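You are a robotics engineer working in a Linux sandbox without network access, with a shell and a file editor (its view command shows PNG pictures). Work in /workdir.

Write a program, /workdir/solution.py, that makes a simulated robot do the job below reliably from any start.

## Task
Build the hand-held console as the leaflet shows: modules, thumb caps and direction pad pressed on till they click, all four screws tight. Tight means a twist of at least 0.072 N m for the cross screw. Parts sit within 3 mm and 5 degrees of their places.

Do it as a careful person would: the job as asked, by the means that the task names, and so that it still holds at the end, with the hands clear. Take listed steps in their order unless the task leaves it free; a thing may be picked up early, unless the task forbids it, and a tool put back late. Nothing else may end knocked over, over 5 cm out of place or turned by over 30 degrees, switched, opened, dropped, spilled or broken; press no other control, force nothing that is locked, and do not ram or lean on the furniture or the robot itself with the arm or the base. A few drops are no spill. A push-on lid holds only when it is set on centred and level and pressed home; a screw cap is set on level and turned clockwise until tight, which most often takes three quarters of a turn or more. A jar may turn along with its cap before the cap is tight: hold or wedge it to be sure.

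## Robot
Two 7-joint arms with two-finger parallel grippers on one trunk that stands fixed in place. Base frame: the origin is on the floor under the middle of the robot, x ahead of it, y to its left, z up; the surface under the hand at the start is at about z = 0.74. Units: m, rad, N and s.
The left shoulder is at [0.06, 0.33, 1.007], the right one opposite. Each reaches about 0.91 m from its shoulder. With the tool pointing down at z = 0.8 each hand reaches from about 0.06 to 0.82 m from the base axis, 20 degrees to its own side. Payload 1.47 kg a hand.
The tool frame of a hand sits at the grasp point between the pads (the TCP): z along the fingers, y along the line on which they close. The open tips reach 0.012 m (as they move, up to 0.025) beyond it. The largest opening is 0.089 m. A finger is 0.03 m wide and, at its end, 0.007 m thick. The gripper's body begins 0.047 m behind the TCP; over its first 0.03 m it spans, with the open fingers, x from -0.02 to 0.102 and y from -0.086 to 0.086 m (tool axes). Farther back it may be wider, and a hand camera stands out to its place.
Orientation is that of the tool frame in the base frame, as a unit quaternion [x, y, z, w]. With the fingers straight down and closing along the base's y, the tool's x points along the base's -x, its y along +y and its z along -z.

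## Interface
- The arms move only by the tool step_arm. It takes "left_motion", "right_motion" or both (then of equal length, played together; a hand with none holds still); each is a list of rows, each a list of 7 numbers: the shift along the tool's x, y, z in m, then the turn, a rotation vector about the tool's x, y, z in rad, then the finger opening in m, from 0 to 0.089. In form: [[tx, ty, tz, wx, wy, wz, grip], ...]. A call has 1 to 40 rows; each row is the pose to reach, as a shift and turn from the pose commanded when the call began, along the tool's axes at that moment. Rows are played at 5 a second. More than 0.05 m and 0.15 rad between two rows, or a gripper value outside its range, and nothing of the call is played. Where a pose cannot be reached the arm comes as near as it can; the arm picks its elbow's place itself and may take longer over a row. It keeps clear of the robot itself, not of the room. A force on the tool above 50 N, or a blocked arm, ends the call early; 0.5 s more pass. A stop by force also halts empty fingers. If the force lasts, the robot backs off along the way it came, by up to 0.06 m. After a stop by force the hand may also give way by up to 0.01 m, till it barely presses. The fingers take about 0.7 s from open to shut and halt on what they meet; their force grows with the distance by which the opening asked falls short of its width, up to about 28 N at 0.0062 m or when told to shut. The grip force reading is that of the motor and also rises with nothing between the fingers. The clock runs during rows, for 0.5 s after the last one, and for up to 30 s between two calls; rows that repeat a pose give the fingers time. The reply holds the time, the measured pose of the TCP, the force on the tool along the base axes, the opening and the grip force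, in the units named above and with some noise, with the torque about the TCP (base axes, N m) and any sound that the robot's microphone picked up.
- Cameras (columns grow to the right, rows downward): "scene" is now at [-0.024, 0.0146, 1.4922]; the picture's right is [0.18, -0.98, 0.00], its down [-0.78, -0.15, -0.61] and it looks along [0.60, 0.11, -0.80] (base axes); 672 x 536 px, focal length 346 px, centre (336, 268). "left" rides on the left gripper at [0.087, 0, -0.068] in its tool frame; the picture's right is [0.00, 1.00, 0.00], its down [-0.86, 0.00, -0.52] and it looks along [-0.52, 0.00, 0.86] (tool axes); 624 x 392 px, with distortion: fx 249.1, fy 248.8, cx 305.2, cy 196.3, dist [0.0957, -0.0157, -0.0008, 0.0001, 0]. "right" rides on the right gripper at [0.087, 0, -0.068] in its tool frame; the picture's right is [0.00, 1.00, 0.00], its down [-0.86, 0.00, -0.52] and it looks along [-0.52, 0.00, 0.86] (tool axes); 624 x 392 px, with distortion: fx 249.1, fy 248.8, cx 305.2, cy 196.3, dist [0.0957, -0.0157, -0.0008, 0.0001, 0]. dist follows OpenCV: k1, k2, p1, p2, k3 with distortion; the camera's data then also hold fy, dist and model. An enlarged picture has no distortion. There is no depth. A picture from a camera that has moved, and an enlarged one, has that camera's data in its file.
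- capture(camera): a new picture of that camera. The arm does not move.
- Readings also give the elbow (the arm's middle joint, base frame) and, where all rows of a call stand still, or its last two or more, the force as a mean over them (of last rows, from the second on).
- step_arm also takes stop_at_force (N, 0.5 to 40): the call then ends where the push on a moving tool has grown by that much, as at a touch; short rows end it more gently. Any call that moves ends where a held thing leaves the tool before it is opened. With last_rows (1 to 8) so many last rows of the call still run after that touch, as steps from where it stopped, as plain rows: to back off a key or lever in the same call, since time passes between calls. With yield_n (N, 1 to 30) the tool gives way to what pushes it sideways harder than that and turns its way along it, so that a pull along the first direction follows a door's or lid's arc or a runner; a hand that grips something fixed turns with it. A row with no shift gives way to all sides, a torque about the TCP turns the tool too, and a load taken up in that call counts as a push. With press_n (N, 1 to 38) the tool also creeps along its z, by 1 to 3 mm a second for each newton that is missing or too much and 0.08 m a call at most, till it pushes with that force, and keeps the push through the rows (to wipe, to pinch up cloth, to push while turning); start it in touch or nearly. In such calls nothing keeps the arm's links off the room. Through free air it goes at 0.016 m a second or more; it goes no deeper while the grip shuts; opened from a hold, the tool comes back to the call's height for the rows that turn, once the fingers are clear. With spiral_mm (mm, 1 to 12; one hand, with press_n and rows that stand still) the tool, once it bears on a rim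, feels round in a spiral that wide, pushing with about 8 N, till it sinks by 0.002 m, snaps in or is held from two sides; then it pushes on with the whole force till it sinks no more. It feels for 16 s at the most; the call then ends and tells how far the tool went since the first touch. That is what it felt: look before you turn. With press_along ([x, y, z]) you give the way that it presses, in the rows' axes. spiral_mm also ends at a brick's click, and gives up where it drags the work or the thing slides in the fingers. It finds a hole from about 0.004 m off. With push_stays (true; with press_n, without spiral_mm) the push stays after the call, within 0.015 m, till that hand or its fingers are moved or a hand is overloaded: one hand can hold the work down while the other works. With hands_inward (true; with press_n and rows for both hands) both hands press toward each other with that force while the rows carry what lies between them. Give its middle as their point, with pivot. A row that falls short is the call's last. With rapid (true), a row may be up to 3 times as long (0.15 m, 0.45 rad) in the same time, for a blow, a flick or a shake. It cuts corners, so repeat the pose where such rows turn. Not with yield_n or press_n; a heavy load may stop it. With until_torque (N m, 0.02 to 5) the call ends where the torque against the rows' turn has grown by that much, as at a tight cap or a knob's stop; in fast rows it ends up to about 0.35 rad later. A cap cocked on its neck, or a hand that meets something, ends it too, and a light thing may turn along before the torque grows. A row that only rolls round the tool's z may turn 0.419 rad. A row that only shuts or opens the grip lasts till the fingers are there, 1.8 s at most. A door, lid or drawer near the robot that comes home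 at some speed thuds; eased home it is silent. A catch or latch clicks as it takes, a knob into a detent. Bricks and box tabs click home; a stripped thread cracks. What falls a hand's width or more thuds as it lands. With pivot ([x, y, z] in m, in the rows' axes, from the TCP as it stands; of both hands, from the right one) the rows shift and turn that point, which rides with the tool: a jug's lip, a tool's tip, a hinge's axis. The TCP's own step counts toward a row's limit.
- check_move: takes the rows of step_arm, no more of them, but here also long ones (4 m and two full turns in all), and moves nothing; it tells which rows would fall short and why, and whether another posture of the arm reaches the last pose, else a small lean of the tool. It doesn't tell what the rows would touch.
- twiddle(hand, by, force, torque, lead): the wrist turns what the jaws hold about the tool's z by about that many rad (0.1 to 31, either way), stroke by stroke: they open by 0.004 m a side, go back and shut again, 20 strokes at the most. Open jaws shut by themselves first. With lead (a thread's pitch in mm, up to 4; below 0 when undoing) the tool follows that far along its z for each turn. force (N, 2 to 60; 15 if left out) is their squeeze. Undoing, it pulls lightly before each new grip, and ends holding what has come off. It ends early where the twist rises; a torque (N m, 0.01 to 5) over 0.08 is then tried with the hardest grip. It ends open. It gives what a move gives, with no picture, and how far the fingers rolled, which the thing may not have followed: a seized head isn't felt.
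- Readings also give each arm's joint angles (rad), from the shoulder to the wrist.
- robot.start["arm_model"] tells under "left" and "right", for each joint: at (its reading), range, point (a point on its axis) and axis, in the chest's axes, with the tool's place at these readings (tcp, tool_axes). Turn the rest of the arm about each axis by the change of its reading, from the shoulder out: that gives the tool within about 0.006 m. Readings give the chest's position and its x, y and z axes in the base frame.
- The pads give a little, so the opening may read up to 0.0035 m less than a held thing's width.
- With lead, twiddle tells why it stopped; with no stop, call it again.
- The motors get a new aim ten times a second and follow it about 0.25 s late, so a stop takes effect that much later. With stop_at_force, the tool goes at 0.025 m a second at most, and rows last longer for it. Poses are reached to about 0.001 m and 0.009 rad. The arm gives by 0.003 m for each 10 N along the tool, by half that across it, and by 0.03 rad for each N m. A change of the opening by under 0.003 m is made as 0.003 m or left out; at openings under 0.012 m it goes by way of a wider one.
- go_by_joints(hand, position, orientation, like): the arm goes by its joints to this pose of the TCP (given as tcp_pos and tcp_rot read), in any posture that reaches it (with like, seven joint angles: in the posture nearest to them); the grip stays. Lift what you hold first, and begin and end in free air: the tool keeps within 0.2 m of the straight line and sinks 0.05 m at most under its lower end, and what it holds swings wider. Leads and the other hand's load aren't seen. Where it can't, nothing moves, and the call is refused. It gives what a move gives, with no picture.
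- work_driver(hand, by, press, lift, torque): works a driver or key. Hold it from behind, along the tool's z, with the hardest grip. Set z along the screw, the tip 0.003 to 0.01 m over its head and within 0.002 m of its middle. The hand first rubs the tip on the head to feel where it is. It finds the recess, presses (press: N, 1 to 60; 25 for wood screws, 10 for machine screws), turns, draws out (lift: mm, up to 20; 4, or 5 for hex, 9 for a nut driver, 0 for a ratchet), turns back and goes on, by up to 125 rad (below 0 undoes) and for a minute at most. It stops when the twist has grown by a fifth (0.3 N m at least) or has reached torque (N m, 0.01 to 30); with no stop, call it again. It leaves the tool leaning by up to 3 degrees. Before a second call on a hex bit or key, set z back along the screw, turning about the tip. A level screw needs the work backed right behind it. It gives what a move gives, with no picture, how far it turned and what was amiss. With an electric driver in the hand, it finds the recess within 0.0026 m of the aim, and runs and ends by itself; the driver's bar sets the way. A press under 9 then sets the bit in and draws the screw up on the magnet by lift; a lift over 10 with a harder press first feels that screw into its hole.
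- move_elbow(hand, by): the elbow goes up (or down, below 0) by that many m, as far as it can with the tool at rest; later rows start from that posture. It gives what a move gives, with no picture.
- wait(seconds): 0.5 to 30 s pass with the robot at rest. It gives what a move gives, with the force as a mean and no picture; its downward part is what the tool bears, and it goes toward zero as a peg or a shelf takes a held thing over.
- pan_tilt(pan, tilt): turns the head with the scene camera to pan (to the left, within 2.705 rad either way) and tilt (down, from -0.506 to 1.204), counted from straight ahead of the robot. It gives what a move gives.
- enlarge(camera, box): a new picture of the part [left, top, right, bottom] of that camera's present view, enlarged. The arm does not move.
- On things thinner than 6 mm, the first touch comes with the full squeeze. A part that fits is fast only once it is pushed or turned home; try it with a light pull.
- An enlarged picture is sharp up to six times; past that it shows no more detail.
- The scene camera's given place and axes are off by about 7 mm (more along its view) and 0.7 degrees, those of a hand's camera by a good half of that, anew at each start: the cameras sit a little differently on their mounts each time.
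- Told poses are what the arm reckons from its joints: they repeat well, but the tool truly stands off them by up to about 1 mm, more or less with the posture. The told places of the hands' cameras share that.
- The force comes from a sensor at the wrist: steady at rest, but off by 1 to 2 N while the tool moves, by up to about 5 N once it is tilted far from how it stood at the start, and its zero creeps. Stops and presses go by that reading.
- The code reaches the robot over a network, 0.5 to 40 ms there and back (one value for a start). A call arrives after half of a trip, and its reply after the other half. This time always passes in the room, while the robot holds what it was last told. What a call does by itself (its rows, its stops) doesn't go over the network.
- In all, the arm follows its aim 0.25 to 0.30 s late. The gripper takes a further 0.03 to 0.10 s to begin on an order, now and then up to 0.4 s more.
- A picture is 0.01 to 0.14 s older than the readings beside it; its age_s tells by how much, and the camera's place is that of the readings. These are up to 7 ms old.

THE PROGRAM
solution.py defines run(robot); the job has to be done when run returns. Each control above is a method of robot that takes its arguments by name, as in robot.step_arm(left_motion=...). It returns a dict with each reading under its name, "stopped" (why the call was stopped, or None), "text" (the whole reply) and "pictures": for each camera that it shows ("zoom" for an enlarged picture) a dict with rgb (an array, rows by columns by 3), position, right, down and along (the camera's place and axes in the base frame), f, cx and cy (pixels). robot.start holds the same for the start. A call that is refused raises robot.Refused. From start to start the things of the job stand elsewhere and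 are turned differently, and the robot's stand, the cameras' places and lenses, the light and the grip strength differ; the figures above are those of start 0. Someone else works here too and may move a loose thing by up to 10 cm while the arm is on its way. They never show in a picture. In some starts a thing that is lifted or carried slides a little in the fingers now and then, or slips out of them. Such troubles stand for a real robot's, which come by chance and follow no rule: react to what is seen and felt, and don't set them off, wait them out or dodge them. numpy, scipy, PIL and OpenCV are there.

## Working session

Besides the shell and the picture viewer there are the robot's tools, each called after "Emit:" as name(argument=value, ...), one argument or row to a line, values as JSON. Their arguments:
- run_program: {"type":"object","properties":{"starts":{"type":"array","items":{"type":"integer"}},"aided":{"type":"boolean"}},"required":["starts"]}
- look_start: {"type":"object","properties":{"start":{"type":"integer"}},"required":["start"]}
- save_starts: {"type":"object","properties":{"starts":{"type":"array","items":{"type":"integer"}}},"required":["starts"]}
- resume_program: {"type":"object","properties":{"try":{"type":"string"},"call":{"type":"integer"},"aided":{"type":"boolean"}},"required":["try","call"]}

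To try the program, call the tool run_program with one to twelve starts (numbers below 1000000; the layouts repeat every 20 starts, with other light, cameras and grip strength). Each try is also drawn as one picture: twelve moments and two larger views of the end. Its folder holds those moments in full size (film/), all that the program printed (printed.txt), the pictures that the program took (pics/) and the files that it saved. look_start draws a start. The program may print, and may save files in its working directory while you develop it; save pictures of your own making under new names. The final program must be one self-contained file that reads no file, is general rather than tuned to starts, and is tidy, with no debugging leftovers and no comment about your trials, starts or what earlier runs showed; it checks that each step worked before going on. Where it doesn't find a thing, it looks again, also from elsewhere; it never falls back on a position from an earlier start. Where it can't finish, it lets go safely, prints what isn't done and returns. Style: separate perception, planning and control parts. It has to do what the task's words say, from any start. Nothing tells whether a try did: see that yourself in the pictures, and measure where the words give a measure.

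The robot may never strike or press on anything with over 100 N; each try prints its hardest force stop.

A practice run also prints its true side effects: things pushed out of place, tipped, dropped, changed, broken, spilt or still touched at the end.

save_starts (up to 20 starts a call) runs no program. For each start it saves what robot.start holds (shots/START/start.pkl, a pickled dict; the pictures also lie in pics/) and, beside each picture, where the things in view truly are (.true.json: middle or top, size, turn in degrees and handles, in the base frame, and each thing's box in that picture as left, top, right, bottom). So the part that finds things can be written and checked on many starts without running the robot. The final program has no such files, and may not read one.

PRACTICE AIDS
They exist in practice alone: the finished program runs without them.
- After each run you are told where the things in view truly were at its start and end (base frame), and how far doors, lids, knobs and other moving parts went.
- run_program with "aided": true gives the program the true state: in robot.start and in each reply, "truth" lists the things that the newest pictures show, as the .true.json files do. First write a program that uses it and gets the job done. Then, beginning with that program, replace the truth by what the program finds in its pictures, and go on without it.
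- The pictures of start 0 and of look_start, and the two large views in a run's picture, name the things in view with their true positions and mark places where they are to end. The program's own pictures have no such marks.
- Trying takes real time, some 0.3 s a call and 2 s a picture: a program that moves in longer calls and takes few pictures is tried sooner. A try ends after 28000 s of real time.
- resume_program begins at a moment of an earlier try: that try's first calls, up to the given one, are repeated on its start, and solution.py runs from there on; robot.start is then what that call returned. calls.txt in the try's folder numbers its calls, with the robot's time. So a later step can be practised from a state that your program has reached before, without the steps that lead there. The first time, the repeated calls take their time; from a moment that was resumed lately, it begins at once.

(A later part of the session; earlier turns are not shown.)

```bash
cd /workdir; cat src/g_job.py
```

```text
# ======================================================================== the job: looking

class Lookout:
    """Moves the cameras to where they are needed, and keeps what they have shown."""

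    def __init__(self, robot, hands, room, console, planner):
        self.robot, self.hands, self.room, self.console, self.planner = robot, hands, room, console, planner
        self.head = Camera(robot, "scene", robot.start["pictures"]["scene"])
        self.survey, self.once_free = None, 0.0
        self.taken, self.refuted, self.landmarks, self.last_seen = [], [], [], {}

    def use(self, hand):
        for other in self.hands:
            if other is not hand:
                other.park()
        return hand

    def glance(self, pan=0.1):
        """The bench as the head camera shows it now."""
        self.robot.pan_tilt(pan=pan, tilt=0.88)
        mount = head_mount(self.landmarks)
        camera = View(self.robot.capture(camera="scene")["pictures"]["scene"], mount).camera
        area = np.array([(x, y, BENCH) for x in (0.2, 0.94) for y in (-0.5, 0.7)])
        return Survey([View(picture, mount) for picture in self.head.pictures(camera, area, 0.7 * MM, 8)], BENCH)

    def note_taken(self, shape, pose):
        self.taken.append((shape, pose))
        self.once_free = np.maximum(self.once_free, self.survey.room(without=self.taken))

    def look_over_bench(self, pan=0.1):
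        for hand in self.hands:
            hand.park()
        self.survey, self.taken = self.glance(pan), []
        self.room.survey, foot = self.survey, self.survey.leaflet()
        if foot is not None:
            self.room.foot, self.room.half_width = shift(-0.004 if len(self.landmarks) > 3 else -0.009) @ foot, 0.225

    def open_bench(self):
        """The cells of the survey that show the bench within reach, and neither the leaflet nor the robot's shoulders."""
        survey = self.survey
        points = survey.plan.points
        allowed = (points[..., 0] < 0.9) & (points[..., 1] < 0.6) & (points[..., 1] > -0.47)
        allowed &= ~survey.covered_by(LEAFLET, shift(0.02) @ self.room.foot, 0.012)
        for hand in self.hands:
            sight = np.cross(hand.arm.shoulder - survey.plan.eye, unit(points - survey.plan.eye))
            allowed &= np.linalg.norm(sight, axis=2) > SHOULDER_RADIUS
        return allowed & survey.plan.valid & (points[..., 0] > survey.front_edge())

    def candidates(self, shape):
        survey, allowed = self.survey, self.open_bench()
        if self.console.pose is not None and shape is not BACK:
            allowed &= ~survey.covered_by(BACK, self.console.pose, 0)
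        for place in [place for kind, place in self.taken if kind is shape]:
            allowed &= ~survey.covered_by(shape, place, 8 * MM)
        rated = [(rating * 0.4 ** sum(kind is shape and apart(pose, place) < 0.015 for kind, place in self.refuted), pose)
                 for rating, pose in survey.candidates(shape, allowed)]
        return [pose for _, pose in sorted(rated, key=lambda entry: -entry[0])]

    def as_surveyed(self, shape, pose):
        """Where the head camera shows a part that a hand's camera has found at this pose."""
        return track(shape, flat(*pose[:2, 3], BENCH, yaw_of(pose)), self.survey.views, 0.03).pose

    def hover_over(self, point, distance):
        """Brings a hand's camera over the point. Returns the hand, or None where none gets there."""
        way = self.planner.viewpoint(point, distance, self.hands)
        if np.isinf(way.cost):
            return None
        hand = self.use(way.hand)
        hand.rise()
        if hand.load is None:
            hand.opening = WIDE_OPEN
        hand.travel(way.goal)
        if hand.load is None and hand.width < WIDE_OPEN - 0.005:
            hand.set_fingers(WIDE_OPEN)
        return hand

    def inspect(self, shape, guess, doubt):
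        """Looks closely for the part, lying as it was laid out, near a guessed pose. Returns None where it is not there."""
        guess = flat(*guess[:2, 3], BENCH, yaw_of(guess))
        hand = self.hover_over(guess[:3, 3], max(0.19, 1.9 * (shape.radius + doubt)))
        if hand is None:
            return None
        step = float(np.clip(shape.radius / 60, 0.35 * MM, 1.5 * MM))
        wide = hand.photograph(square_round(guess, shape.radius + doubt), step / 2, 2)
        rests = shape.rests if hand.calibrated else np.linspace(-0.008, 0.008, 4)
        rated = recognise(shape, wide, guess[:2, 3] - doubt, guess[:2, 3] + doubt, hand.bench + rests, step)
        poses = [result.pose for rating, result in rated if rating > 0.3 and not self.console.beneath(result.pose)]
        if not poses:
            return None
        rating, result = best_turn(shape, poses[0], hand.photograph(bounds(shape, poses[0], 0.004), most=3), wide, step)
        return Found(shape, result.pose, Clutter(wide, shape, result.pose, hand.bench)) if rating > 0.55 else None

    def look_round(self, shape, point, doubt):
        """Looks from three sides for a part that may lie any way up near the point. Returns rated fits and pictures."""
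        area = square_round(shift(*point), shape.radius + doubt + 0.004)
        hand = self.hover_over(point, max(0.19, 1.9 * (shape.radius + doubt)))
        if hand is None:
            return [], []
        tool, looks = hand.pose, [hand.photograph(area, most=2)]
        for side in (-1, 1):
            asides = [shift(x, side * y) for x, y in ((-0.03, 0.055), (0.03, 0.055), (0, 0.03), (side * 0.04, 0), (0, 0))]
            hand.travel(self.planner.first_within_reach(hand, [tool @ aside for aside in asides]))
            looks.append(hand.photograph(area, most=2))
        layers = [(hand.bench, 0.045)]
        if shape is SCREW and doubt > 0.02:
            layers = [(hand.bench, 2 * MM)] + [(hand.bench + PLATE - 5 * MM, 6 * MM)] * self.console.beneath(shift(*point), doubt)
        return recognise_tumbled(shape, looks, point[:2] - doubt, point[:2] + doubt, layers, self.console.admits,
                                 self.console.blockers()), looks[0]

    def inspect_tumbled(self, shape, point, wide):
        """Looks closely at a point where the `wide` pictures seem to show the part."""
        body = SCREW if shape is LYING_SCREW else shape
        rated, views = self.look_round(body, point, 0.4 * body.radius)
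        if not rated or rated[0][0] < (0.65 if body is SCREW else 0.55):
            return self.inspect_rolled(shape, shift(*point), 0.008)
        pose = rated[0][1].pose
        if isinstance(shape, Lying):
            pose = spun(pose @ body.own, -UP) @ inverse(shape.own)
        if tilt_of(pose) < (0.2 if shape is LYING_SCREW else TILTED):
            pose = levelled(pose)
        return Found(shape, pose, None if self.console.beneath(pose) else Clutter(wide + views, shape, pose, BENCH))

    def inspect_rolled(self, shape, place, doubt):
        """A screw or screwdriver that falls on the bench mostly comes to lie as before, and is best recognised so."""
        return self.inspect(shape, place, doubt) if isinstance(shape, Lying) and not self.console.beneath(place, -doubt) else None

    def inspect_fallen(self, shape, place, doubt):
        """Looks closely for a part that has fallen about there. Returns None where it is not there."""
        found = self.inspect_rolled(shape, place, doubt)
        if found is not None:
            return found
        body = SCREW if shape is LYING_SCREW else shape
        point = np.r_[place[:2, 3], BENCH + (0.025 if self.console.beneath(place, 0.02) else 0.008)]
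        rated, wide = self.look_round(body, point, doubt)
        points = []
        for point in [apply(result.pose, body.middle) for rating, result in rated if rating > 0.33]:
            if len(points) < 2 and all(np.linalg.norm(point - other) > body.radius for other in points):
                points.append(point)
        return next(filter(None, (self.inspect_tumbled(shape, point, wide) for point in points)), None)

    def sight_shell(self, shell, guess):
        """Looks closely for the console by the shell on its top. Tells whether it is about there."""
        hand = self.hover_over(guess[:3, 3], 0.26)
        if hand is None:
            return False
        views = hand.photograph(bounds(shell, guess, 0.025), 0.3 * MM, 3)
        result = track(shell, guess, views, 0.025, self.console.blockers(but=shell))
        if result.quality > 0.55:
            self.console.correct(shell, result.pose)
        return result.quality > 0.55

    def find_console(self):
        """Looks for the console at its last place, and else from afar round that. A fallen part may hide it."""
        shell = self.console.top_shell()
        before = levelled(self.console.pose_of(shell))
        if not self.sight_shell(shell, before):
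            self.look_over_bench()
            guesses = search(shell, self.survey.views, before[:2, 3] - 0.13, before[:2, 3] + 0.13, before[2, 3], 2.5 * MM,
                             yaw_of(before) + np.arange(-1.5, 1.5, 0.02), 2)
            any(self.sight_shell(shell, guess) for _, guess in guesses)

    def places_behind_console(self):
        """Places along the strip of bench that the console hides from the head camera."""
        if not self.console.fitted:
            return []
        rim = [(x, y, 0) for x in (-0.13, -0.065, 0, 0.065, 0.13) for y in (-0.08, 0.08)]
        rim += [(x, y, 0) for x in (-0.145, 0.145) for y in (-0.03, 0.03)]
        sight = unit((self.console.pose[:3, 3] - self.survey.plan.eye) * [1, 1, 0])
        return [shift(*point) for point in apply(self.console.pose, rim)
                if self.console.beneath(shift(*point - 0.05 * sight), 0.012)]

    def find_behind_console(self, shape):
        return next(filter(None, (self.inspect(shape, place, 0.04) for place in self.places_behind_console())), None)

    def find_fallen(self, shape):
        """Looks for a part that may lie any way up: at what is new on the bench, in the console and behind it."""
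        room, unseen = self.once_free * self.open_bench(), self.places_behind_console()
        if self.console.fitted:
            for shell in (BACK, self.console.top_shell()):
                room *= ~self.survey.covered_by(shell, self.console.pose_of(shell), 3 * MM)
            unseen = [self.console.pose @ shift(x) for x in (0, -0.078, 0.078)] + unseen
        if shape in self.last_seen:
            unseen.sort(key=lambda place: apart(place, self.last_seen[shape]))
        places = [(place, 0.018) for place in self.survey.newcomers(shape, room)[:5]] + [(place, 0.05) for place in unseen]
        return next(filter(None, (self.inspect_fallen(shape, *place) for place in places)), None)

    def find_on_bench(self, shape):
        """Looks over the bench, with the head turned several ways, until a close look confirms the part."""
        for pan in (-0.15, 0.35, 0.1):
            for guess in self.candidates(shape)[:3]:
                found = self.inspect(shape, guess, 0.045 if shape is BACK else 0.028)
                if found is not None:
                    view = self.survey.views[0]
                    if shape.radius > 0.012:
                        self.landmarks.append((view.told, apply(inverse(view.camera), guess[:3, 3]), found.pose[:3, 3]))
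                    return found
                self.refuted.append((shape, guess))
            self.look_over_bench(pan)
        return None

    def find(self, shape):
        """Finds a loose part, wherever it is and however it lies."""
        def at_last_place(look, doubt):
            return lambda _: None if place is None else look(shape, place, doubt)

        def afresh(_):
            if place is not None or (shape is LYING_SCREW and any(kind is not shape for kind, _ in self.taken)):
                self.look_over_bench()
        place = self.last_seen.get(shape)
        if place is None or self.console.leaves_be(shape, place):
            searches = [at_last_place(self.inspect, 0.03), afresh, self.find_on_bench, self.find_behind_console,
                        at_last_place(self.inspect_fallen, 0.045), self.find_fallen]
        else:
            searches = [at_last_place(self.inspect_fallen, 0.045), afresh, self.find_fallen, self.find_on_bench]
        found = next(filter(None, (look_for(shape) for look_for in searches)), None)
        if found is None:
            raise Setback(f"no {shape.name} is to be seen")
        self.last_seen.pop(shape, None)
        return found

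    def calibrate(self, hand, pose):
        """Finds how the hand's camera sits, by looking at the back shell from many sides. Returns the shell's pose."""
        self.use(hand).set_fingers(WIDE_OPEN)
        poses = self.planner.calibration_poses(hand, pose)
        if len(poses) < 3:
            raise Setback("the back shell cannot be seen from enough sides")
        sightings = []
        for tool in poses:
            try:
                hand.travel(tool)
            except Setback:
                continue
            views = hand.photograph(bounds(BACK, pose, 0.008), 0.2 * MM, 3)
            doubt = 0.014 if len(sightings) < 3 else 0.005
            result = track(BACK, pose, views, doubt, rises=np.arange(0.001 - doubt, doubt, 0.004))
            result = fit(BACK, result.pose, views, [0.005] * 3 + [0.02] * 3, np.array([1.5, 1, 0.6, 0.4]) * MM)
            if result.quality > 0.7:
                sightings.append((views[0].told, hand.mount, result))
                hand.mount, pose, misses = camera_mount(sightings)
        if len(sightings) < min(5, len(poses)) or np.median(misses) > 1.2 * MM:
            hand.mount = np.eye(4)
            raise Setback("the looks at the back shell do not agree")
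        hand.bench, hand.calibrated = pose[2, 3], True
        return pose

    def sight_loose(self, hand, shape, pose):
        """Measures a part that lies within a few millimetres of the pose. Returns its pose and the pictures."""
        views = hand.photograph(bounds(shape, pose, 0.008), most=2)
        blockers = self.console.blockers()
        if tilt_of(pose) > TILTED:
            result = settle_fit(shape, pose, views, min(0.003, shape.radius / 7), 0.06, blockers)
        else:
            result = track(shape, levelled(pose), views, 0.006, blockers)
        if result.quality < 0.5:
            raise Setback(f"the {shape.name} is no longer where it was")
        return result.pose, views

    def sight_again(self, hand, shape, pose, earlier):
        """Sharpens a part's pose by a second look from another place."""
        views = hand.photograph(bounds(shape, pose, 0.003), most=2)
        blockers = self.console.blockers()
        pose = settle_fit(shape, pose, earlier + views, 1 * MM, 0.02, blockers).pose
        if settle_fit(shape, pose, views, 0.6 * MM, blockers=blockers).quality < 0.4:
            raise Setback(f"the {shape.name} is no longer where it was")
        return pose

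    def sight_load(self, hand, sure=True):
        """Measures how the part sits between the fingers. Unless it has to be `sure`, a poor look is let pass."""
< truncated lines 270-527 >
...       hand.settle(shift(z=step.entry + 0.0025) @ target, apply(hand.load.hold, leading))
        for attempt in range(3):
            before = short()
            if step.snug and attempt:
                hand.feel_in()
            else:
                hand.feel_down(before + (-0.003 if step.shape is FRONT else 0.0015), *((1.5, 0.4 * MM) if is_screw else ()))
                if step.snug:
                    hand.press(step.forces[:1])
            hand.rest()
            print("short by", round(1e3 * short(), 2))
            if self.clicked(step):
                return True
            if short() < step.slack or (before - short() < 0.4 * MM and attempt >= step.snug):
                break
        if short() >= (step.entry - 1 * MM if step.snug else step.slack) and not hand.tug(free):
            return False
        return not step.forces or hand.press(step.forces) or not step.snug

    def press_home(self, hand, step, pose):
        """Presses on the part's top with the shut fingers. Tells whether that ends at the height it should."""
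        yaw = yaw_of(pose) + wrap(yaw_of(hand.pose) - yaw_of(pose), np.pi) if step.snug else yaw_of(hand.pose)
        tool = flat(*apply(pose, step.crown), yaw) @ DOWN @ shift(z=-finger_reach(0))
        hand.set_fingers(0)
        hand.travel(shift(z=0.012) @ tool)
        hand.feel_down(0.02, pace=1 * MM)
        hand.press((10, 18) if self.clicked(step) else (10, 18, 26, 34))
        miss = hand.lowest_point() - apply(self.console.pose @ step.seat, step.crown)[2]
        print("crown", miss * 1e3)
        hand.withdraw()
        return abs(miss) < 2 * MM

    def bring(self, step):
        """Fetches the part and leaves it in its seat. Returns the hand and the part's pose."""
        way = self.fetch(step)
        hand, seat = way.hand, inverse(self.console.pose) @ way.goal
        self.snaps_before[step] = self.snaps()
        across = (seat @ way.grip.tool)[:3, 1]
        nudges = [shift(*(x * np.cross(UP, across) + y * across) * MM) for x, y in self.NUDGES]
        if not any(self.lower(hand, step, self.offer(hand, step, nudge @ seat)) for nudge in nudges):
            hand.arm.barred.append(hand.pose)
            raise Setback(f"the {step.shape.name} does not go into its place")
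        pose = self.lookout.last_seen[step.shape] = hand.pose @ hand.load.hold
        hand.let_go(way.grip.width + RELEASE)
        hand.withdraw()
        return hand, pose

    def install(self, step):
        """Fits the step's part. One that an earlier try has left in its seat stays there, unless it would not click."""
        hand, pose = self.lookout.recheck_seat(step) if step in self.snaps_before else (None, None)
        fast = hand is not None and self.clicked(step)
        if pose is None:
            hand, pose = (hand, self.console.pose @ step.seat) if fast else self.bring(step)
        if step.forces and not self.clicked(step):
            self.press_home(hand, step, pose)
            if not self.clicked(step):
                del self.snaps_before[step]
                raise Setback(f"the {step.shape.name} does not click home")
        sits = self.lookout.sight_seated(hand, step) is not None
        if not sits and not (step.forces and self.press_home(hand, step, self.console.pose @ step.seat)):
            if fast:
                del self.snaps_before[step]
            raise Setback(f"the {step.shape.name} does not sit in its place")
        self.console.fitted.append((step.shape.body, step.seat))
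        self.lookout.last_seen.pop(step.shape)


class Fastener:
    """Works with the screwdriver. One hand takes it by the neck, the other takes it over from behind and drives."""

    def __init__(self, hands, console, planner, lookout, handler):
        self.hands, self.console, self.planner, self.lookout, self.handler = hands, console, planner, lookout, handler
        self.home = self.beside = self.driving = None
        self.begun = set()

    def holder(self):
        return next((hand for hand in self.hands if hand.load is not None and hand.load.shape is LYING_DRIVER), None)

    def pick_up(self, hands, home):
        """Takes the screwdriver from the bench with one of the hands, so that it can be laid at its `home`."""
        planner, grips = self.planner, LOOSE_GRIPS[LYING_DRIVER]
        for last in (False, False, True):
            found = self.lookout.find(LYING_DRIVER)
            self.home = found.pose if self.home is None else self.home
            way = planner.choose(found, [(0, self.home if home else levelled(found.pose))], BY_THE_NECK, planner.bench_cost, hands)
            if way.cost < 9 or last:
                break
            self.lookout.look_over_bench()
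            relay = planner.choose(found, planner.bench_goals(LYING_DRIVER, found.pose, self.lookout.survey), grips,
                                   planner.bench_cost)
            if not relay.cost + 3 < way.cost:
                break
            self.handler.relay(LYING_DRIVER, relay)
        if np.isinf(way.cost):
            raise Setback("no hand reaches the screwdriver")
        self.handler.pick(LYING_DRIVER, way)
        way.hand.set_fingers(0)

    def take_from_behind(self):
        """Returns the hand that drives, with the screwdriver in it."""
        if self.holder() is None:
            self.driving = self.planner.driving_hand()
            self.pick_up([hand for hand in self.hands if hand is not self.driving], home=False)
        giver = self.holder()
        if giver is not self.driving:
            self.lookout.use(giver)
            self.lookout.sight_load(giver)
            self.beside = inverse(spun(giver.load.hold @ LYING_DRIVER.own, UP))
            giver.travel(self.planner.meeting(giver, self.driving, self.beside) @ self.beside)
            self.lookout.sight_load(giver)
            driver = spun(giver.pose @ giver.load.hold @ LYING_DRIVER.own, giver.pose[:3, 2])
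            self.handler.pass_over(giver, self.driving, driver, FROM_BEHIND, HANDLE_WIDTH)
        return self.lookout.use(self.driving)

    def hover(self, hand, step, x, y, height):
        """Brings the tip over a point of the console, measuring both on the way."""
        def target(rise):
            point = apply(self.console.pose, (x, y, height + rise))
            way = self.planner.upright(hand, point, tip_of(hand.load))
            if np.isinf(way.cost):
                raise Setback("the screwdriver does not reach the screw")
            return way.goal
        for rise, doubt, play in ((0.014, 0.008, 6 * MM), (0.002, 0.003, 0)):
            hand.travel(target(rise))
            self.lookout.sight_console(FRONT, self.lookout.photograph_seat(hand, step), doubt)
            self.lookout.sight_blade(hand, play)
        hand.settle(target(0), [tip_of(hand.load)], 0.5 * MM)

    def feel_plate(self, hand, step):
        """Touches the front shell beside the screw. Returns the height of the tip at the touch."""
        self.hover(hand, step, step.seat[0, 3] * 0.87, step.seat[1, 3], PLATE + 0.009)
        hand.rest()
        if not hand.feel_down(0.02, 2):
            raise Setback("the screwdriver's tip does not meet the front shell")
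        touch = apply(hand.pose, tip_of(hand.load))
        error = apply(inverse(self.console.pose), touch)[2] - PLATE
        hand.load.hold = shift(z=error) @ hand.load.hold
        hand.lift(0.017)
        return touch[2] - error

    def tighten(self, step):
        """Drives a screw until it bears the proof torque. The tip in a seated screw is level with the shell's face."""
        def height():
            return apply(hand.pose, tip_of(hand.load))[2] - plate
        hand = self.take_from_behind()
        plate = self.feel_plate(hand, step)
        self.hover(hand, step, *step.seat[:2, 3], PLATE + 0.014)
        hand.rest()
        on_head = hand.feel_down(height() + 1.5 * MM, 2)
        print("head at", round(height() * 1e3, 1))
        beside = height() < 2.5 * MM and step not in self.begun
        hand.lift(0.006)
        if not on_head:
            raise Undone(step)
        if beside:
            raise Setback("the screwdriver's tip misses the screw")
        self.begun.add(step)
        tight = hand.drive(tip_of(hand.load), plate)
        seated = height() < 2.6 * MM
        print("driven", tight, round(height() * 1e3, 1), tip_of(hand.load) * 1e3)
        hand.roll(tip_of(hand.load), -0.1, back=3 * MM)
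        hand.lift(0.025)
        if not (tight and seated):
            raise Setback("the screw is not driven home")

    def put_back(self):
        if self.holder() is None:
            self.pick_up(self.hands, home=True)
        elif self.holder() is self.driving and self.beside is not None:
            giver, taker = self.driving, next(hand for hand in self.hands if hand is not self.driving)
            self.lookout.use(giver).travel(self.planner.meeting(taker, giver, self.beside) @ FROM_BEHIND)
            self.lookout.sight_blade(giver)
            driver = spun(giver.pose @ giver.load.hold @ LYING_DRIVER.own, giver.pose[:3, 0])
            self.handler.pass_over(giver, taker, driver, self.beside, giver.load.grip.width + 1 * MM)
            own = taker.load.hold @ LYING_DRIVER.own
            wanted = inverse(taker.load.grip.tool) @ LYING_DRIVER.own
            taker.load.hold = spun(own, wanted[:3, 0]) @ inverse(LYING_DRIVER.own)
        self.beside = None
        self.handler.put_down(self.holder(), self.home)
        found = self.lookout.find(LYING_DRIVER)
        if apart(found.pose, self.home) > 0.025 or abs(wrap(yaw_of(found.pose) - yaw_of(self.home))) > 0.3:
            raise Setback("the screwdriver does not lie in its place")


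# ======================================================================== the job: the order of work

class Workshop:
    """Builds the console step by step, and takes stock and tries again after a setback."""

    TRIES = 5

    def __init__(self, robot):
        self.robot = robot
        room = Room()
        self.hands = [Hand(robot, side, room) for side in ("left", "right")]
        self.console = Console()
        self.planner = Planner(self.hands, room, self.console)
        self.lookout = Lookout(robot, self.hands, room, self.console, self.planner)
        self.handler = Handler(self.planner, self.lookout)
        self.fitter = Fitter(self.console, self.planner, self.lookout, self.handler)
        self.fastener = Fastener(self.hands, self.console, self.planner, self.lookout, self.handler)

    def set_up(self):
        """Learns how the cameras sit, and lays the back shell where both hands can work on it."""
        lookout, (left, right) = self.lookout, self.hands
        self.console.pose, self.console.fitted = None, []
        if lookout.survey is None:
            lookout.look_over_bench()
        found = lookout.find(BACK)
        if not left.calibrated:
            found.pose = lookout.calibrate(left, found.pose)
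        seen_at = lookout.as_surveyed(BACK, found.pose)
        spot = work_spot(lookout.survey, seen_at, [hand.arm.shoulder for hand in self.hands])
        if not np.allclose(spot, levelled(seen_at)):
            spot = flat(*(spot[:3, 3] + found.pose[:3, 3] - seen_at[:3, 3]),
                        yaw_of(found.pose) + wrap(yaw_of(spot) - yaw_of(seen_at)))
            way = self.planner.choose(found, [(0, spot)], LOOSE_GRIPS[BACK], self.planner.bench_cost, [left])
            if np.isfinite(way.cost):
                self.handler.relay(BACK, way)
                found = lookout.find(BACK)
        self.console.pose = lookout.calibrate(right, found.pose)
        self.console.fitted = [(BACK, np.eye(4))]
        lookout.look_over_bench()

    def fitting(self, steps):
        return [(f"fit the {step.shape.name}", self.fitter.install, [step]) for step in steps]

    def driver_back(self):
        return "put the screwdriver back", self.fastener.put_back, []

    def tasks(self):
        """What is to be done, in the leaflet's order: each a name, an action and its arguments."""
        return ([("lay out the back shell", self.set_up, [])] + self.fitting(INNER_STEPS + SCREW_STEPS)
                + [("tighten a screw", self.fastener.tighten, [step]) for step in SCREW_STEPS]
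                + [self.driver_back()] + self.fitting(OUTER_STEPS))

    def clear_hands(self):
        """Opens fingers that hold nothing to be kept, and lifts both hands."""
        for hand in self.hands:
            if not hand.parked:
                if hand.load is None:
                    hand.set_fingers(max(hand.opening, hand.width + 8 * MM))
                    hand.withdraw()
                hand.rise()

    def take_stock(self):
        """Lays a held part aside, and makes sure where the console stands."""
        self.clear_hands()
        for hand in self.hands:
            if hand.load is not None and hand.load.shape is not LYING_DRIVER:
                self.handler.lay_aside(hand)
        if self.console.pose is not None:
            self.lookout.find_console()

    def persist(self, action, arguments):
        """Tells whether the action succeeded within a few tries."""
        for hand in self.hands:
            hand.arm.barred.clear()
        for attempt in range(self.TRIES):
            try:
                if attempt:
                    self.take_stock()
                action(*arguments)
                return True
            except (Setback, self.robot.Refused) as trouble:
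                print(f"setback: {trouble}")
                if isinstance(trouble, Slip):
                    self.lookout.last_seen[trouble.shape] = trouble.pose
        return False

    def work_through(self, tasks):
        """Does the tasks in turn, fitting anew a part that has left its seat. Returns those that are not done."""
        for _ in range(self.TRIES):
            try:
                while tasks and self.persist(*tasks[0][1:]):
                    tasks = tasks[1:]
                break
            except Undone as undone:
                print(f"setback: {undone}")
                self.console.remove(undone.step)
                self.lookout.last_seen[undone.step.shape] = self.console.pose @ undone.step.seat
                tasks = [self.driver_back()] + self.fitting([undone.step]) + tasks
        return tasks

    def stand_down(self):
        """Lays down whatever is still held and takes the hands clear."""
        if self.fastener.holder() is not None:
            self.persist(self.fastener.put_back, [])
        if any(hand.load is not None for hand in self.hands):
            self.persist(self.take_stock, [])
        self.persist(self.clear_hands, [])
        for hand in self.hands:
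            self.persist(hand.park, [])


def run(robot):
    shop = Workshop(robot)
    left_over = shop.work_through(shop.tasks())
    shop.stand_down()
    print("Not done: " + "; ".join(name for name, _, _ in left_over) if left_over else "The console is built.")
```

```bash
cd /workdir; sed -n 268,530p src/g_job.py; ./mk m15
```

```text
    def sight_load(self, hand, sure=True):
        """Measures how the part sits between the fingers. Unless it has to be `sure`, a poor look is let pass."""
        load = hand.load
        views = hand.photograph(bounds(load.shape, hand.pose @ load.hold, 0.005), most=3)
        result = held_fit(load.shape, load.hold, hand.pose, views)
        if result.quality >= 0.45:
            load.hold = inverse(hand.pose) @ result.pose
        elif sure:
            raise Setback(f"the {load.shape.name} does not sit in the fingers as it should")

    def sight_offered(self, hand, giver, driver, from_behind):
        """Measures where the screwdriver is that the other hand holds out at about this pose."""
        views = hand.photograph(bounds(LYING_DRIVER, driver @ inverse(LYING_DRIVER.own), 0.005), most=3)
        for view in views:
            view.covers.append((gripper_solids(giver.width), giver.pose))
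        if from_behind:
            result = blade_fit(driver, views, 6 * MM, swinging=False)
        else:
            result = fit(DRIVER, driver, views, [0.003] * 3 + [0.005, 0.005, 1e-4], np.geomspace(5 * MM, 0.6 * MM, 6))
        if result.quality < 0.45:
            raise Setback("the screwdriver is not where the other hand holds it out")
        return result.pose

    def photograph_seat(self, hand, step):
        seat = self.console.pose @ step.seat
        reach = max(0.05, step.shape.radius + 0.015)
        points = bounds(step.guide, self.console.pose_of(step.guide), 0.003)
        views = hand.photograph(seat[:3, 3] + np.clip(points - seat[:3, 3], -reach, reach), most=3)
        if hand.load is not None:
            for view in views:
                view.covers.append((hand.load.shape.solids, hand.pose @ hand.load.hold))
        return views

    def sight_console(self, guide, views, doubt):
        """Corrects the console's pose by one of its parts."""
        before, blockers = self.console.pose_of(guide), self.console.blockers(but=guide)
        if doubt > 1.5 * MM:
            result = track(guide, levelled(before), views, doubt, blockers)
        else:
            result = settle_fit(guide, before, views, doubt, 0.004, blockers)
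        if result.quality < 0.45:
            raise Setback("the console is no longer where it was")
        self.console.correct(guide, result.pose)

    def sight_seated(self, hand, step):
        """Looks from two places whether the part is in its seat. Returns its pose, or else None."""
        console, body = self.console, step.shape.body
        tool, views = hand.pose, []
        hand.opening = WIDE_OPEN
        for backs in ((0,), (0.07, 0.04, 0.02, -0.03)):
            hand.travel(self.planner.first_within_reach(hand, [shift(z=0.015) @ tool @ shift(-back) for back in backs]))
            views += hand.photograph(bounds(body, console.pose @ step.seat, 0.03), most=2)
        if body is not FRONT:
            blockers = console.blockers(but=step.guide) + [(body.solids, console.pose @ step.seat)]
            guide = track(step.guide, levelled(console.pose_of(step.guide)), views, 0.008, blockers)
            if guide.quality < 0.45:
                return None
            console.correct(step.guide, guide.pose)
        result = seated_fit(body, console.pose @ step.seat, views, console.blockers(), step.slack)
        miss = untwist(inverse(console.pose @ step.seat) @ result.pose)
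        print("seated", body.name, miss * 1e3, round(result.quality, 2))
        level = miss[2] < step.slack + 1 * MM and np.linalg.norm(miss[3:5]) < (0.2 if body is SCREW else 0.04 if step.snug else 0.07)
        return result.pose if result.quality > 0.5 and level and np.linalg.norm(miss[:2]) < 2.8 * MM else None

    def recheck_seat(self, step):
        """Looks whether a part that was last seen near its seat has ended in it. Returns the hand that looked, and the pose."""
        seat, place = self.console.pose @ step.seat, self.last_seen.get(step.shape)
        if place is None or apart(place, seat) > 0.04:
            return None, None
        hand = self.hover_over(seat[:3, 3], max(0.17, 1.7 * step.shape.radius))
        return hand, None if hand is None else self.sight_seated(hand, step)

    def sight_blade(self, hand, doubt=6 * MM):
        """Measures how the screwdriver that is held from behind sits in the hand."""
        own = hand.load.hold @ LYING_DRIVER.own
        views = hand.photograph(square_round(hand.pose @ own @ shift(z=DRIVER_TIP), 0.025), 0.1 * MM)
        result = blade_fit(hand.pose @ own, views, doubt, swinging=True)
        if result.quality < 0.5:
            raise Setback("the screwdriver does not sit in the fingers as it should")
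        hand.load.hold = inverse(hand.pose) @ result.pose @ inverse(LYING_DRIVER.own)


# ======================================================================== the job: handling

class Handler:
    """Takes things up, lays them down and passes the screwdriver from hand to hand."""

    def __init__(self, planner, lookout):
        self.planner, self.lookout = planner, lookout

    def pick(self, shape, way):
        """Takes the part, after a last look from the side of the fingers and from just above it."""
        hand, grip, lookout = way.hand, way.grip, self.lookout
        lookout.last_seen[shape] = way.start
        lookout.use(hand).rise()
        hand.opening = grip.opening
        reach = apply(way.start @ grip.tool, finger_points(grip.opening))[:, 2].min()
        lift = shift(z=max(0.0, apply(way.start, shape.walls)[:, 2].max() - reach) + 0.012)
        hand.travel(self.planner.first_within_reach(
            hand, [lift @ way.start @ grip.tool @ shift(-back, 0, -0.02) for back in (0.05, 0.025, 0)]))
        if abs(hand.width - grip.opening) > 3 * MM:
            hand.set_fingers(grip.opening)
        pose, views = lookout.sight_loose(hand, shape, way.start)
        hand.travel(lift @ pose @ grip.tool)
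        pose = lookout.sight_again(hand, shape, pose, views)
        grasp = pose @ grip.tool
        self.planner.failed_grasps.append(grasp)
        hand.settle(grasp @ shift(z=-lift[2, 3] / abs(grasp[2, 2])), tolerance=0.4 * MM)
        touches = not hand.glide(shift(z=1.5 * MM * grip.bearing) @ grasp, 1.5 * MM, stop_at_force=3.5)
        if hand.pose[2, 3] - grasp[2, 3] > grip.leeway and touches:
            raise Setback(f"the fingers met something beside the {shape.name}")
        if shape is LYING_SCREW and not isinstance(grip, OddGrip) and (touches or hand.feel_down(4 * MM)):
            pose, touches = shift(z=hand.lowest_point() - pose[2, 3]) @ pose, True
        if grip.bearing:
            hand.feel_down(3.5 * MM, 1.5, 0.4 * MM)
            pose = shift(z=hand.lowest_point() - grip.tips - pose[2, 3]) @ pose
        elif touches:
            hand.lift(1 * MM)
        else:
            hand.settle(grasp, tolerance=0.7 * MM)
        hand.close_on(grip.width)
        if not -grip.shortfall < hand.width - grip.width < 2.5 * MM:
            raise Setback(f"the fingers did not close on the {shape.name}")
        hold, width = inverse(hand.pose) @ pose, hand.width
        hold[1, 3] = inverse(grip.tool)[1, 3]
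        if not hand.lift(0.006, 2 * MM, stop_at_force=8):
            raise Setback(f"the {shape.name} does not come away")
        self.planner.failed_grasps.pop()
        hand.load = Load(shape, hold, width, grip, pose)
        lookout.note_taken(shape, pose)
        hand.check_load()
        hand.rise()

    def put_down(self, hand, pose):
        """Sets the held part on the bench."""
        load = hand.load
        pose = flat(*pose[:2, 3], hand.bench, yaw_of(pose)) @ load.grip.rest
        self.lookout.use(hand).travel(hand.raised(pose @ inverse(load.hold)))
        self.lookout.sight_load(hand, sure=False)
        hand.travel(shift(z=0.02) @ pose @ inverse(load.hold))
        hand.feel_down(0.028, pace=1 * MM)
        self.lookout.last_seen[load.shape] = hand.pose @ load.hold
        hand.let_go(load.grip.opening)
        hand.withdraw()

    def relay(self, shape, way):
        self.pick(shape, way)
        self.put_down(way.hand, way.goal)

    def lay_aside(self, hand):
        """Lays the held part where the bench was bare before and still is, as far as the arm lets that be seen."""
        survey = self.lookout.glance()
        survey.bare &= self.lookout.survey.bare
        self.put_down(hand, self.planner.aside(hand, survey))

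    def pass_over(self, giver, taker, driver, tool, width):
        """Passes the screwdriver, which the giver holds at the pose `driver`, to a hand that takes it at `tool`."""
        taker.opening = width + 0.028
        taker.travel(driver @ tool @ shift(z=-0.1))
        taker.set_fingers(taker.opening)
        try:
            for back in (0.1, 0.06):
                taker.glide(driver @ tool @ shift(z=-back), 0.01)
                driver = self.lookout.sight_offered(taker, giver, driver, from_behind=tool is FROM_BEHIND)
            if not taker.glide(driver @ tool, 0.005, stop_at_force=4):
                raise Setback("the hand met something as it reached for the screwdriver")
            taker.set_fingers(0)
            if abs(taker.width - width) > 4 * MM:
                raise Setback("the fingers did not close on the screwdriver")
        except Setback:
            taker.let_go(width + 0.028)
            taker.back_off(0.09, 0.01)
            raise
        hold = inverse(taker.pose) @ driver @ inverse(LYING_DRIVER.own)
        load = Load(LYING_DRIVER, hold, taker.width, giver.load.grip, giver.load.source)
        giver.let_go(giver.width + 0.025)
        giver.back_off(0.08, 0.01)
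        taker.load = load
        giver.park()


class Fitter:
    """Brings parts to their seats in the console."""

    NUDGES = [(0, 0), (0, 0), (0.9, 0), (-0.9, 0), (0, 0.7), (0, -0.7)]
    MOST_RELAYS = 4

    def __init__(self, console, planner, lookout, handler):
        self.console, self.planner, self.lookout, self.handler = console, planner, lookout, handler
        self.snaps_before = {}

    def snaps(self):
        return sum(hand.snaps for hand in self.planner.hands)

    def clicked(self, step):
        return bool(step.forces) and self.snaps() > self.snaps_before[step]

    def fetch(self, step):
        """Takes up the step's part so that it can be fitted, by way of a place on the bench if need be."""
        for last in [False] * self.MOST_RELAYS + [True]:
            found = self.lookout.find(step.shape)
            way = self.planner.to_seat(step, found)
            if way.cost > 4 and not last:
                self.lookout.look_over_bench()
                relay = self.planner.to_relay(step, found, self.lookout.survey)
                if relay.cost + 1 < way.cost:
                    self.handler.relay(step.shape, relay)
                    continue
            if np.isinf(way.cost):
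                self.lookout.refuted.append((step.shape, found.pose))
                raise Setback(f"no hand can bring the {step.shape.name} to its place")
            self.handler.pick(step.shape, way)
            return way

    def offer(self, hand, step, seat):
        """Brings the held part close over its seat, measuring both on the way. Returns the tool's pose at the seat."""
        def target():
            return self.console.pose @ seat @ inverse(hand.load.hold)
        lookout = self.lookout
        asides = {FRONT: [(0, 0.1), (0, -0.1), (0, 0.06), (0, -0.06)],
                  LYING_SCREW: [(-0.025, 0, -0.09), (-0.015, 0, -0.06), (0, 0, -0.03)]
                  }.get(step.shape, [(-0.06, 0), (-0.04, 0), (-0.02, 0)])
        hand.travel(self.planner.first_within_reach(
            hand, [shift(z=step.entry + 0.03) @ target() @ shift(*aside) for aside in asides + [(0, 0)]]))
        lookout.sight_load(hand)
        views = lookout.photograph_seat(hand, step)
        lookout.sight_console(step.guide, views, 0.006)
        width, planned = hand.load.grip.width, self.console.pose @ seat @ hand.load.grip.tool
        if self.planner.cramp(target(), width) > max(1.8, self.planner.cramp(planned, width) + 1):
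            raise Setback(f"the {step.shape.name} has slid in the fingers")
        hand.travel(shift(z=step.entry + (0.008 if step.shape is LYING_SCREW else 0.005)) @ target())
        lookout.sight_load(hand)
        lookout.sight_console(step.guide, views + lookout.photograph_seat(hand, step), 0.8 * MM)
        if step.shape is LYING_SCREW:
            self.gauge_screw(hand, step)
        return target()

    def gauge_screw(self, hand, step):
        """Touches the front shell with the held screw. That tells how far from the camera it is, which pictures do not."""
        inward = -unit(self.console.pose[:3, :2] @ step.seat[:2, 3])
        hand.glide(shift(*7 * MM * inward) @ hand.aim)
        hand.rest()
        if not hand.feel_down(0.013, 1.5, 0.5 * MM):
            raise Setback("the screw does not meet the front shell")
        hand.rest()
        tip = apply(hand.load.hold @ LYING_SCREW.own, (0, 0, SCREW_TIP))
        sight = tip - CAMERA[:3, 3]
        error = apply(inverse(self.console.pose) @ hand.pose, tip)[2] - PLATE
        print("gauge", error * 1e3)
        hand.load.hold = shift(*-sight * error / (hand.pose[2, :3] @ sight)) @ hand.load.hold
        hand.lift(0.004)
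        self.lookout.sight_load(hand)

    def lower(self, hand, step, target):
        """Lowers the held part until it rests, and pushes one that has to click. Tells whether it went in."""
        def short():
            return hand.pose[2, 3] - target[2, 3]
        free, is_screw = hand.rest(), step.shape is LYING_SCREW
        leading = apply(LYING_SCREW.own, [(0, 0, SCREW_TIP)]) if is_screw else corners_of(step.shape)[::2] * 0.7
        hand.settle(shift(z=step.entry + 0.0025) @ target, apply(hand.load.hold, leading))
        for attempt in range(3):
            before = short()
            if step.snug and attempt:
```

Emit:
resume_program(
  try="059_start53",
  call=942,
)

```text
start 53: the program ran to its end; ended at 3315 s after 1369 calls; force stops 0; side effects: hand thumb is still touched; picture: runs/069_start53/film.png
truly, at the start (base frame, m): beige back shell middle [0.614, 0.165, 0.76], turned -90.0 degrees; silver flat battery middle [0.536, -0.179, 0.745], turned -34.0 degrees; green main board middle [0.75, 0.169, 0.77], turned 79.0 degrees; black screen middle [0.707, 0.435, 0.757], turned -91.0 degrees; teal front shell middle [0.5, 0.457, 0.754], turned -108.0 degrees; round speaker middle [0.484, 0.128, 0.744], turned -74.0 degrees; round speaker middle [0.48, 0.075, 0.744], turned -75.0 degrees; blue processor module middle [0.535, -0.038, 0.747], turned 59.0 degrees; red amplifier module middle [0.449, -0.102, 0.747], turned 110.0 degrees; black thumb cap middle [0.644, -0.022, 0.748], turned 33.0 degrees; black thumb cap middle [0.601, -0.117, 0.748], turned 19.0 degrees; orange direction pad middle [0.441, -0.218, 0.747], turned -169.0 degrees; cross screw middle [0.424, 0.106, 0.744], turned 108.0 degrees; cross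 screw middle [0.71, -0.194, 0.744], turned -3.0 degrees; cross screw middle [0.594, -0.242, 0.744], turned 24.0 degrees; cross screw middle [0.554, -0.104, 0.744], turned -143.0 degrees
truly, at the end (base frame, m): beige back shell middle [0.331, -0.069, 0.76], turned -90.0 degrees; green main board middle [0.335, -0.069, 0.769], turned -89.0 degrees; black screen middle [0.334, -0.069, 0.774], turned 91.0 degrees; teal front shell middle [0.331, -0.069, 0.769], turned -90.0 degrees; black thumb cap middle [0.352, 0.018, 0.808], turned -72.0 degrees; black thumb cap middle [0.355, 0.017, 0.789], turned 154.0 degrees; orange direction pad middle [0.318, 0.017, 0.782], turned 91.0 degrees; cross screw middle [0.375, 0.042, 0.781], turned 79.0 degrees; screw block middle [0.703, -0.034, 0.747], turned -90.0 degrees; board trestle middle [0.739, 0.204, 0.747], turned -82.0 degrees; panel trestle middle [0.564, -0.737, 0.755], turned -90.0 degrees
setback: the screwdriver slipped out of the fingers
setback: the screwdriver slipped out of the fingers
setback: the fingers met something beside the screwdriver
setback: the screwdriver slipped out of the fingers
setback: the screwdriver slipped out of the fingers
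setback: the direction pad slipped out of the fingers
setback: the direction pad slipped out of the fingers
setback: the thumb cap slipped out of the fingers
setback: the thumb cap slipped out of the fingers
setback: the hand met something on its way down
setback: the hand met something on its way down
setback: the hand met something on its way down
setback: the hand met something on its way down
FAILED fit the thumb cap
```

```bash
cd /workdir; ./ev 069 200 220 | tail -120
```

```text
1:TASK 13 tighten a screw
6:> find_on_bench screwdriver [1s]
15: best_turn screwdriver [949..] (789.9 -90.9 738.3 yaw 95.6 tilt 0.0) q0.87 s254 rating 0.87
33:DROP driver (720.1 -61.1 824.5 yaw 96.0 tilt 7.5) in console (-6.7 385.3 89.5 yaw -174.7 tilt 7.9)
35:setback: the screwdriver slipped out of the fingers
57: RT screwdriver [980..] (713.5 -4.5 791.2 yaw 92.4 tilt 17.6) q0.18 s190 rating 0.09
58:> look_over_bench [93s]
64:> find_fallen screwdriver [112s]
74: best_turn screwdriver [1004] (817.1 -64.1 740.6 yaw 83.1 tilt 0.0) q0.74 s159 rating 0.74
75:> look_over_bench [117s]
100:DROP driver (727.7 -47.6 805.7 yaw 76.2 tilt 0.3) in console (-22.7 392.9 66.9 yaw 165.7 tilt 0.4)
102:setback: the screwdriver slipped out of the fingers
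120: best_turn screwdriver [1043..] (728.8 -57.6 741.9 yaw 76.6 tilt 0.0) q0.73 s263 rating 0.73
121:> look_over_bench [155s]
140:setback: the fingers met something beside the screwdriver
157: best_turn screwdriver [1079..] (729.0 -57.8 741.5 yaw 76.6 tilt 0.0) q0.74 s263 rating 0.74
158:> look_over_bench [189s]
202: best_turn screwdriver [1129..] (534.4 -12.5 739.4 yaw -115.1 tilt 0.0) q0.69 s203 rating 0.69
296:CHECKPOINT 13 call 1227
297:TASK 14 tighten a screw
363:CHECKPOINT 14 call 1288
364:TASK 15 tighten a screw
431:CHECKPOINT 15 call 1350
432:TASK 16 tighten a screw
492:CHECKPOINT 16 call 1405
493:TASK 17 put the screwdriver back
515:DROP driver (720.8 -60.8 827.1 yaw 94.3 tilt 6.4) in console (-10.2 390.2 87.6 yaw -175.3 tilt 6.3)
517:setback: the screwdriver slipped out of the fingers
534: best_turn screwdriver [1438..] (732.2 -52.5 738.6 yaw 90.6 tilt 0.0) q0.82 s348 rating 0.82
535:> look_over_bench [1083s]
562:DROP driver (570.5 -22.6 807.9 yaw -176.3 tilt 0.2) in console (-45.7 238.7 68.9 yaw -86.5 tilt 0.1)
564:setback: the screwdriver slipped out of the fingers
583: best_turn screwdriver [1482..] (587.5 -23.6 737.4 yaw -177.1 tilt 0.0) q0.56 s156 rating 0.56
584:> look_over_bench [1112s]
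625: best_turn screwdriver [1528..] (416.1 120.9 740.1 yaw -31.6 tilt 0.0) q0.72 s159 rating 0.72
663: best_turn screwdriver [1566..] (791.0 -92.1 738.5 yaw 95.7 tilt 0.0) q0.84 s239 rating 0.84
664:CHECKPOINT 17 call 1567
665:TASK 18 fit the direction pad
670:> find_on_bench direction pad [1170s]
676: best_turn direction pad [1571] (442.1 -217.0 738.8 yaw 11.4 tilt 0.0) q1.00 s48 rating 1.00
677:> to_seat way 0.07 right w27 gcost 0.00 to (319.6 16.5 774.2 yaw 90.3 tilt 0.2)
693:DROP direction pad (356.6 -106.8 813.3 yaw 23.2 tilt 23.2) in console (37.4 24.4 74.7 yaw 112.9 tilt 23.2)
695:setback: the direction pad slipped out of the fingers
716: RT direction pad [1593..] (353.4 -97.2 783.7 yaw 175.9 tilt 61.4) q0.75 s291 rating 0.75
722: RT direction pad [1602..] (353.3 -97.2 783.1 yaw 176.1 tilt 61.6) q0.84 s348 rating 0.83
723:> look_over_bench [1205s]
764: RT direction pad [1646..] (475.1 -76.0 737.8 yaw -60.7 tilt 0.8) q0.96 s283 rating 0.96
770: RT direction pad [1655..] (475.1 -76.0 738.5 yaw -150.7 tilt 0.7) q0.99 s290 rating 0.99
771:> to_seat way 0.07 right w27 gcost 0.00 to (319.4 16.5 774.2 yaw 90.3 tilt 0.2)
787:DROP direction pad (387.3 -19.3 812.3 yaw 24.4 tilt 18.3) in console (-50.0 55.7 73.5 yaw 114.2 tilt 18.1)
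789:setback: the direction pad slipped out of the fingers
811: RT direction pad [1685..] (418.7 12.4 752.4 yaw 63.6 tilt 179.4) q0.65 s223 rating 0.65
817: RT direction pad [1694..] (418.5 12.3 752.4 yaw -116.7 tilt 177.9) q0.64 s345 rating 0.64
818:> to_seat way inf 
819:> look_over_bench [1318s]
826:> to_relay way 8.34 right w27 gcost 7.47 odd tilt 61 rest 86 to (472.0 -4.0 740.0 yaw 150.0 tilt 0.0)
866: RT direction pad [1743..] (474.5 -0.3 752.0 yaw -31.1 tilt 89.7) q0.72 s388 rating 0.72
872: RT direction pad [1752..] (474.5 -0.2 751.8 yaw 122.4 tilt 90.2) q0.75 s436 rating 0.75
873:> to_seat way inf 
874:> look_over_bench [1373s]
881:> to_relay way 2.95 left w27 gcost 2.15 odd tilt 11 rest 25 to (472.0 68.0 740.0 yaw -120.0 tilt 0.0)
920: RT direction pad [1800..] (472.0 72.7 740.5 yaw 66.5 tilt 0.8) q0.97 s283 rating 0.97
926: RT direction pad [1809..] (472.2 72.8 740.3 yaw -113.5 tilt 0.8) q0.98 s287 rating 0.98
927:> to_seat way 0.08 left w27 gcost 0.00 to (319.4 16.4 774.1 yaw -89.7 tilt 0.2)
984:CHECKPOINT 18 call 1867
985:TASK 19 fit the thumb cap
990:> find_on_bench thumb cap [1487s]
996: best_turn thumb cap [1871] (599.1 -116.2 739.9 yaw 0.0 tilt 0.0) q1.00 s30 rating 1.00
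997:> to_seat way 0.15 right w19 gcost 0.00 to (351.0 17.7 777.0 yaw 30.3 tilt 0.3)
1020:DROP thumb cap (434.7 -85.2 812.2 yaw 20.1 tilt 39.2) in console (17.5 106.1 70.7 yaw 109.5 tilt 39.3)
1022:setback: the thumb cap slipped out of the fingers
1045: RT thumb cap [1902..] (478.0 -52.9 761.1 yaw -67.1 tilt 32.7) q0.33 s40 rating 0.33
1046:> look_over_bench [1517s]
1053:> find_fallen thumb cap [1526s]
1064: RT thumb cap [1926..] (489.4 -53.6 754.5 yaw 104.8 tilt 179.1) q0.92 s324 rating 0.92
1070: RT thumb cap [1935..] (489.5 -53.8 754.3 yaw -154.9 tilt 179.6) q0.95 s166 rating 0.95
1071:> to_seat way inf 
1072:> look_over_bench [1545s]
1079:> to_relay way 8.86 left w15 gcost 8.13 odd tilt 61 rest 87 to (528.0 -4.0 740.0 yaw 180.0 tilt 0.0)
1121: RT thumb cap [1983..] (528.6 -20.0 747.3 yaw 92.1 tilt 75.5) q0.68 s262 rating 0.68
1127: RT thumb cap [1992..] (528.6 -19.9 746.5 yaw 92.1 tilt 74.6) q0.64 s231 rating 0.64
1128:> to_seat way inf 
1129:> look_over_bench [1610s]
1136:> to_relay way 1.48 left w19 gcost 0.78 odd tilt 57 rest 0 to (480.0 -68.0 740.0 yaw 150.0 tilt 0.0)
1174: best_turn thumb cap [2044] (483.3 -67.8 737.8 yaw 0.0 tilt 0.0) q1.00 s30 rating 1.00
1175:> to_seat way 0.04 right w19 gcost 0.00 to (353.4 18.1 775.1 yaw 30.5 tilt 0.2)
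1192:DROP thumb cap (362.0 26.6 812.8 yaw 42.4 tilt 43.0) in console (-94.5 31.8 73.6 yaw 131.9 tilt 42.8)
1194:setback: the thumb cap slipped out of the fingers
1223: RT thumb cap [2076..] (360.1 24.6 785.9 yaw -108.8 tilt 59.6) q0.43 s132 rating 0.43
1229: RT thumb cap [2085..] (360.3 26.4 786.9 yaw -107.1 tilt 82.9) q0.54 s93 rating 0.54
1231:> look_over_bench [1693s]
1239:> find_fallen thumb cap [1702s]
1249: RT thumb cap [2106..] (660.0 -17.9 738.6 yaw -175.8 tilt 1.1) q0.97 s154 rating 0.97
1255: RT thumb cap [2115..] (659.9 -18.5 738.1 yaw 58.6 tilt 5.1) q0.85 s172 rating 0.85
1256:> to_seat way inf 
1257:> look_over_bench [1722s]
1263:> to_relay way 1.06 left w19 gcost 0.71 odd tilt 5 rest 0 to (528.0 -12.0 740.0 yaw 30.0 tilt 0.0)
1295: best_turn thumb cap [2160] (528.1 -11.9 739.6 yaw 0.0 tilt 0.0) q1.00 s30 rating 1.00
1296:> to_seat way 0.04 left w19 gcost 0.00 to (353.0 18.4 775.2 yaw -29.5 tilt 0.3)
1318:setback: the hand met something on its way down
1347: best_turn thumb cap [2205] (408.3 131.9 740.1 yaw 0.0 tilt 0.0) q1.00 s30 rating 1.00
1348:> to_seat way 0.13 left w19 gcost 0.00 to (351.4 17.9 776.6 yaw -29.8 tilt 0.1)
1369:setback: the hand met something on its way down
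1398: best_turn thumb cap [2249] (407.7 131.8 739.8 yaw 0.0 tilt 0.0) q1.00 s30 rating 1.00
1399:> to_seat way 0.03 left w19 gcost 0.00 to (351.1 17.9 776.5 yaw -29.8 tilt 0.1)
1421:setback: the hand met something on its way down
1450: best_turn thumb cap [2294] (408.1 131.8 740.0 yaw 0.0 tilt 0.0) q1.00 s30 rating 1.00
1451:> to_seat way 0.03 left w19 gcost 0.00 to (351.5 17.9 776.5 yaw -29.8 tilt 0.1)
1472:setback: the hand met something on its way down
```

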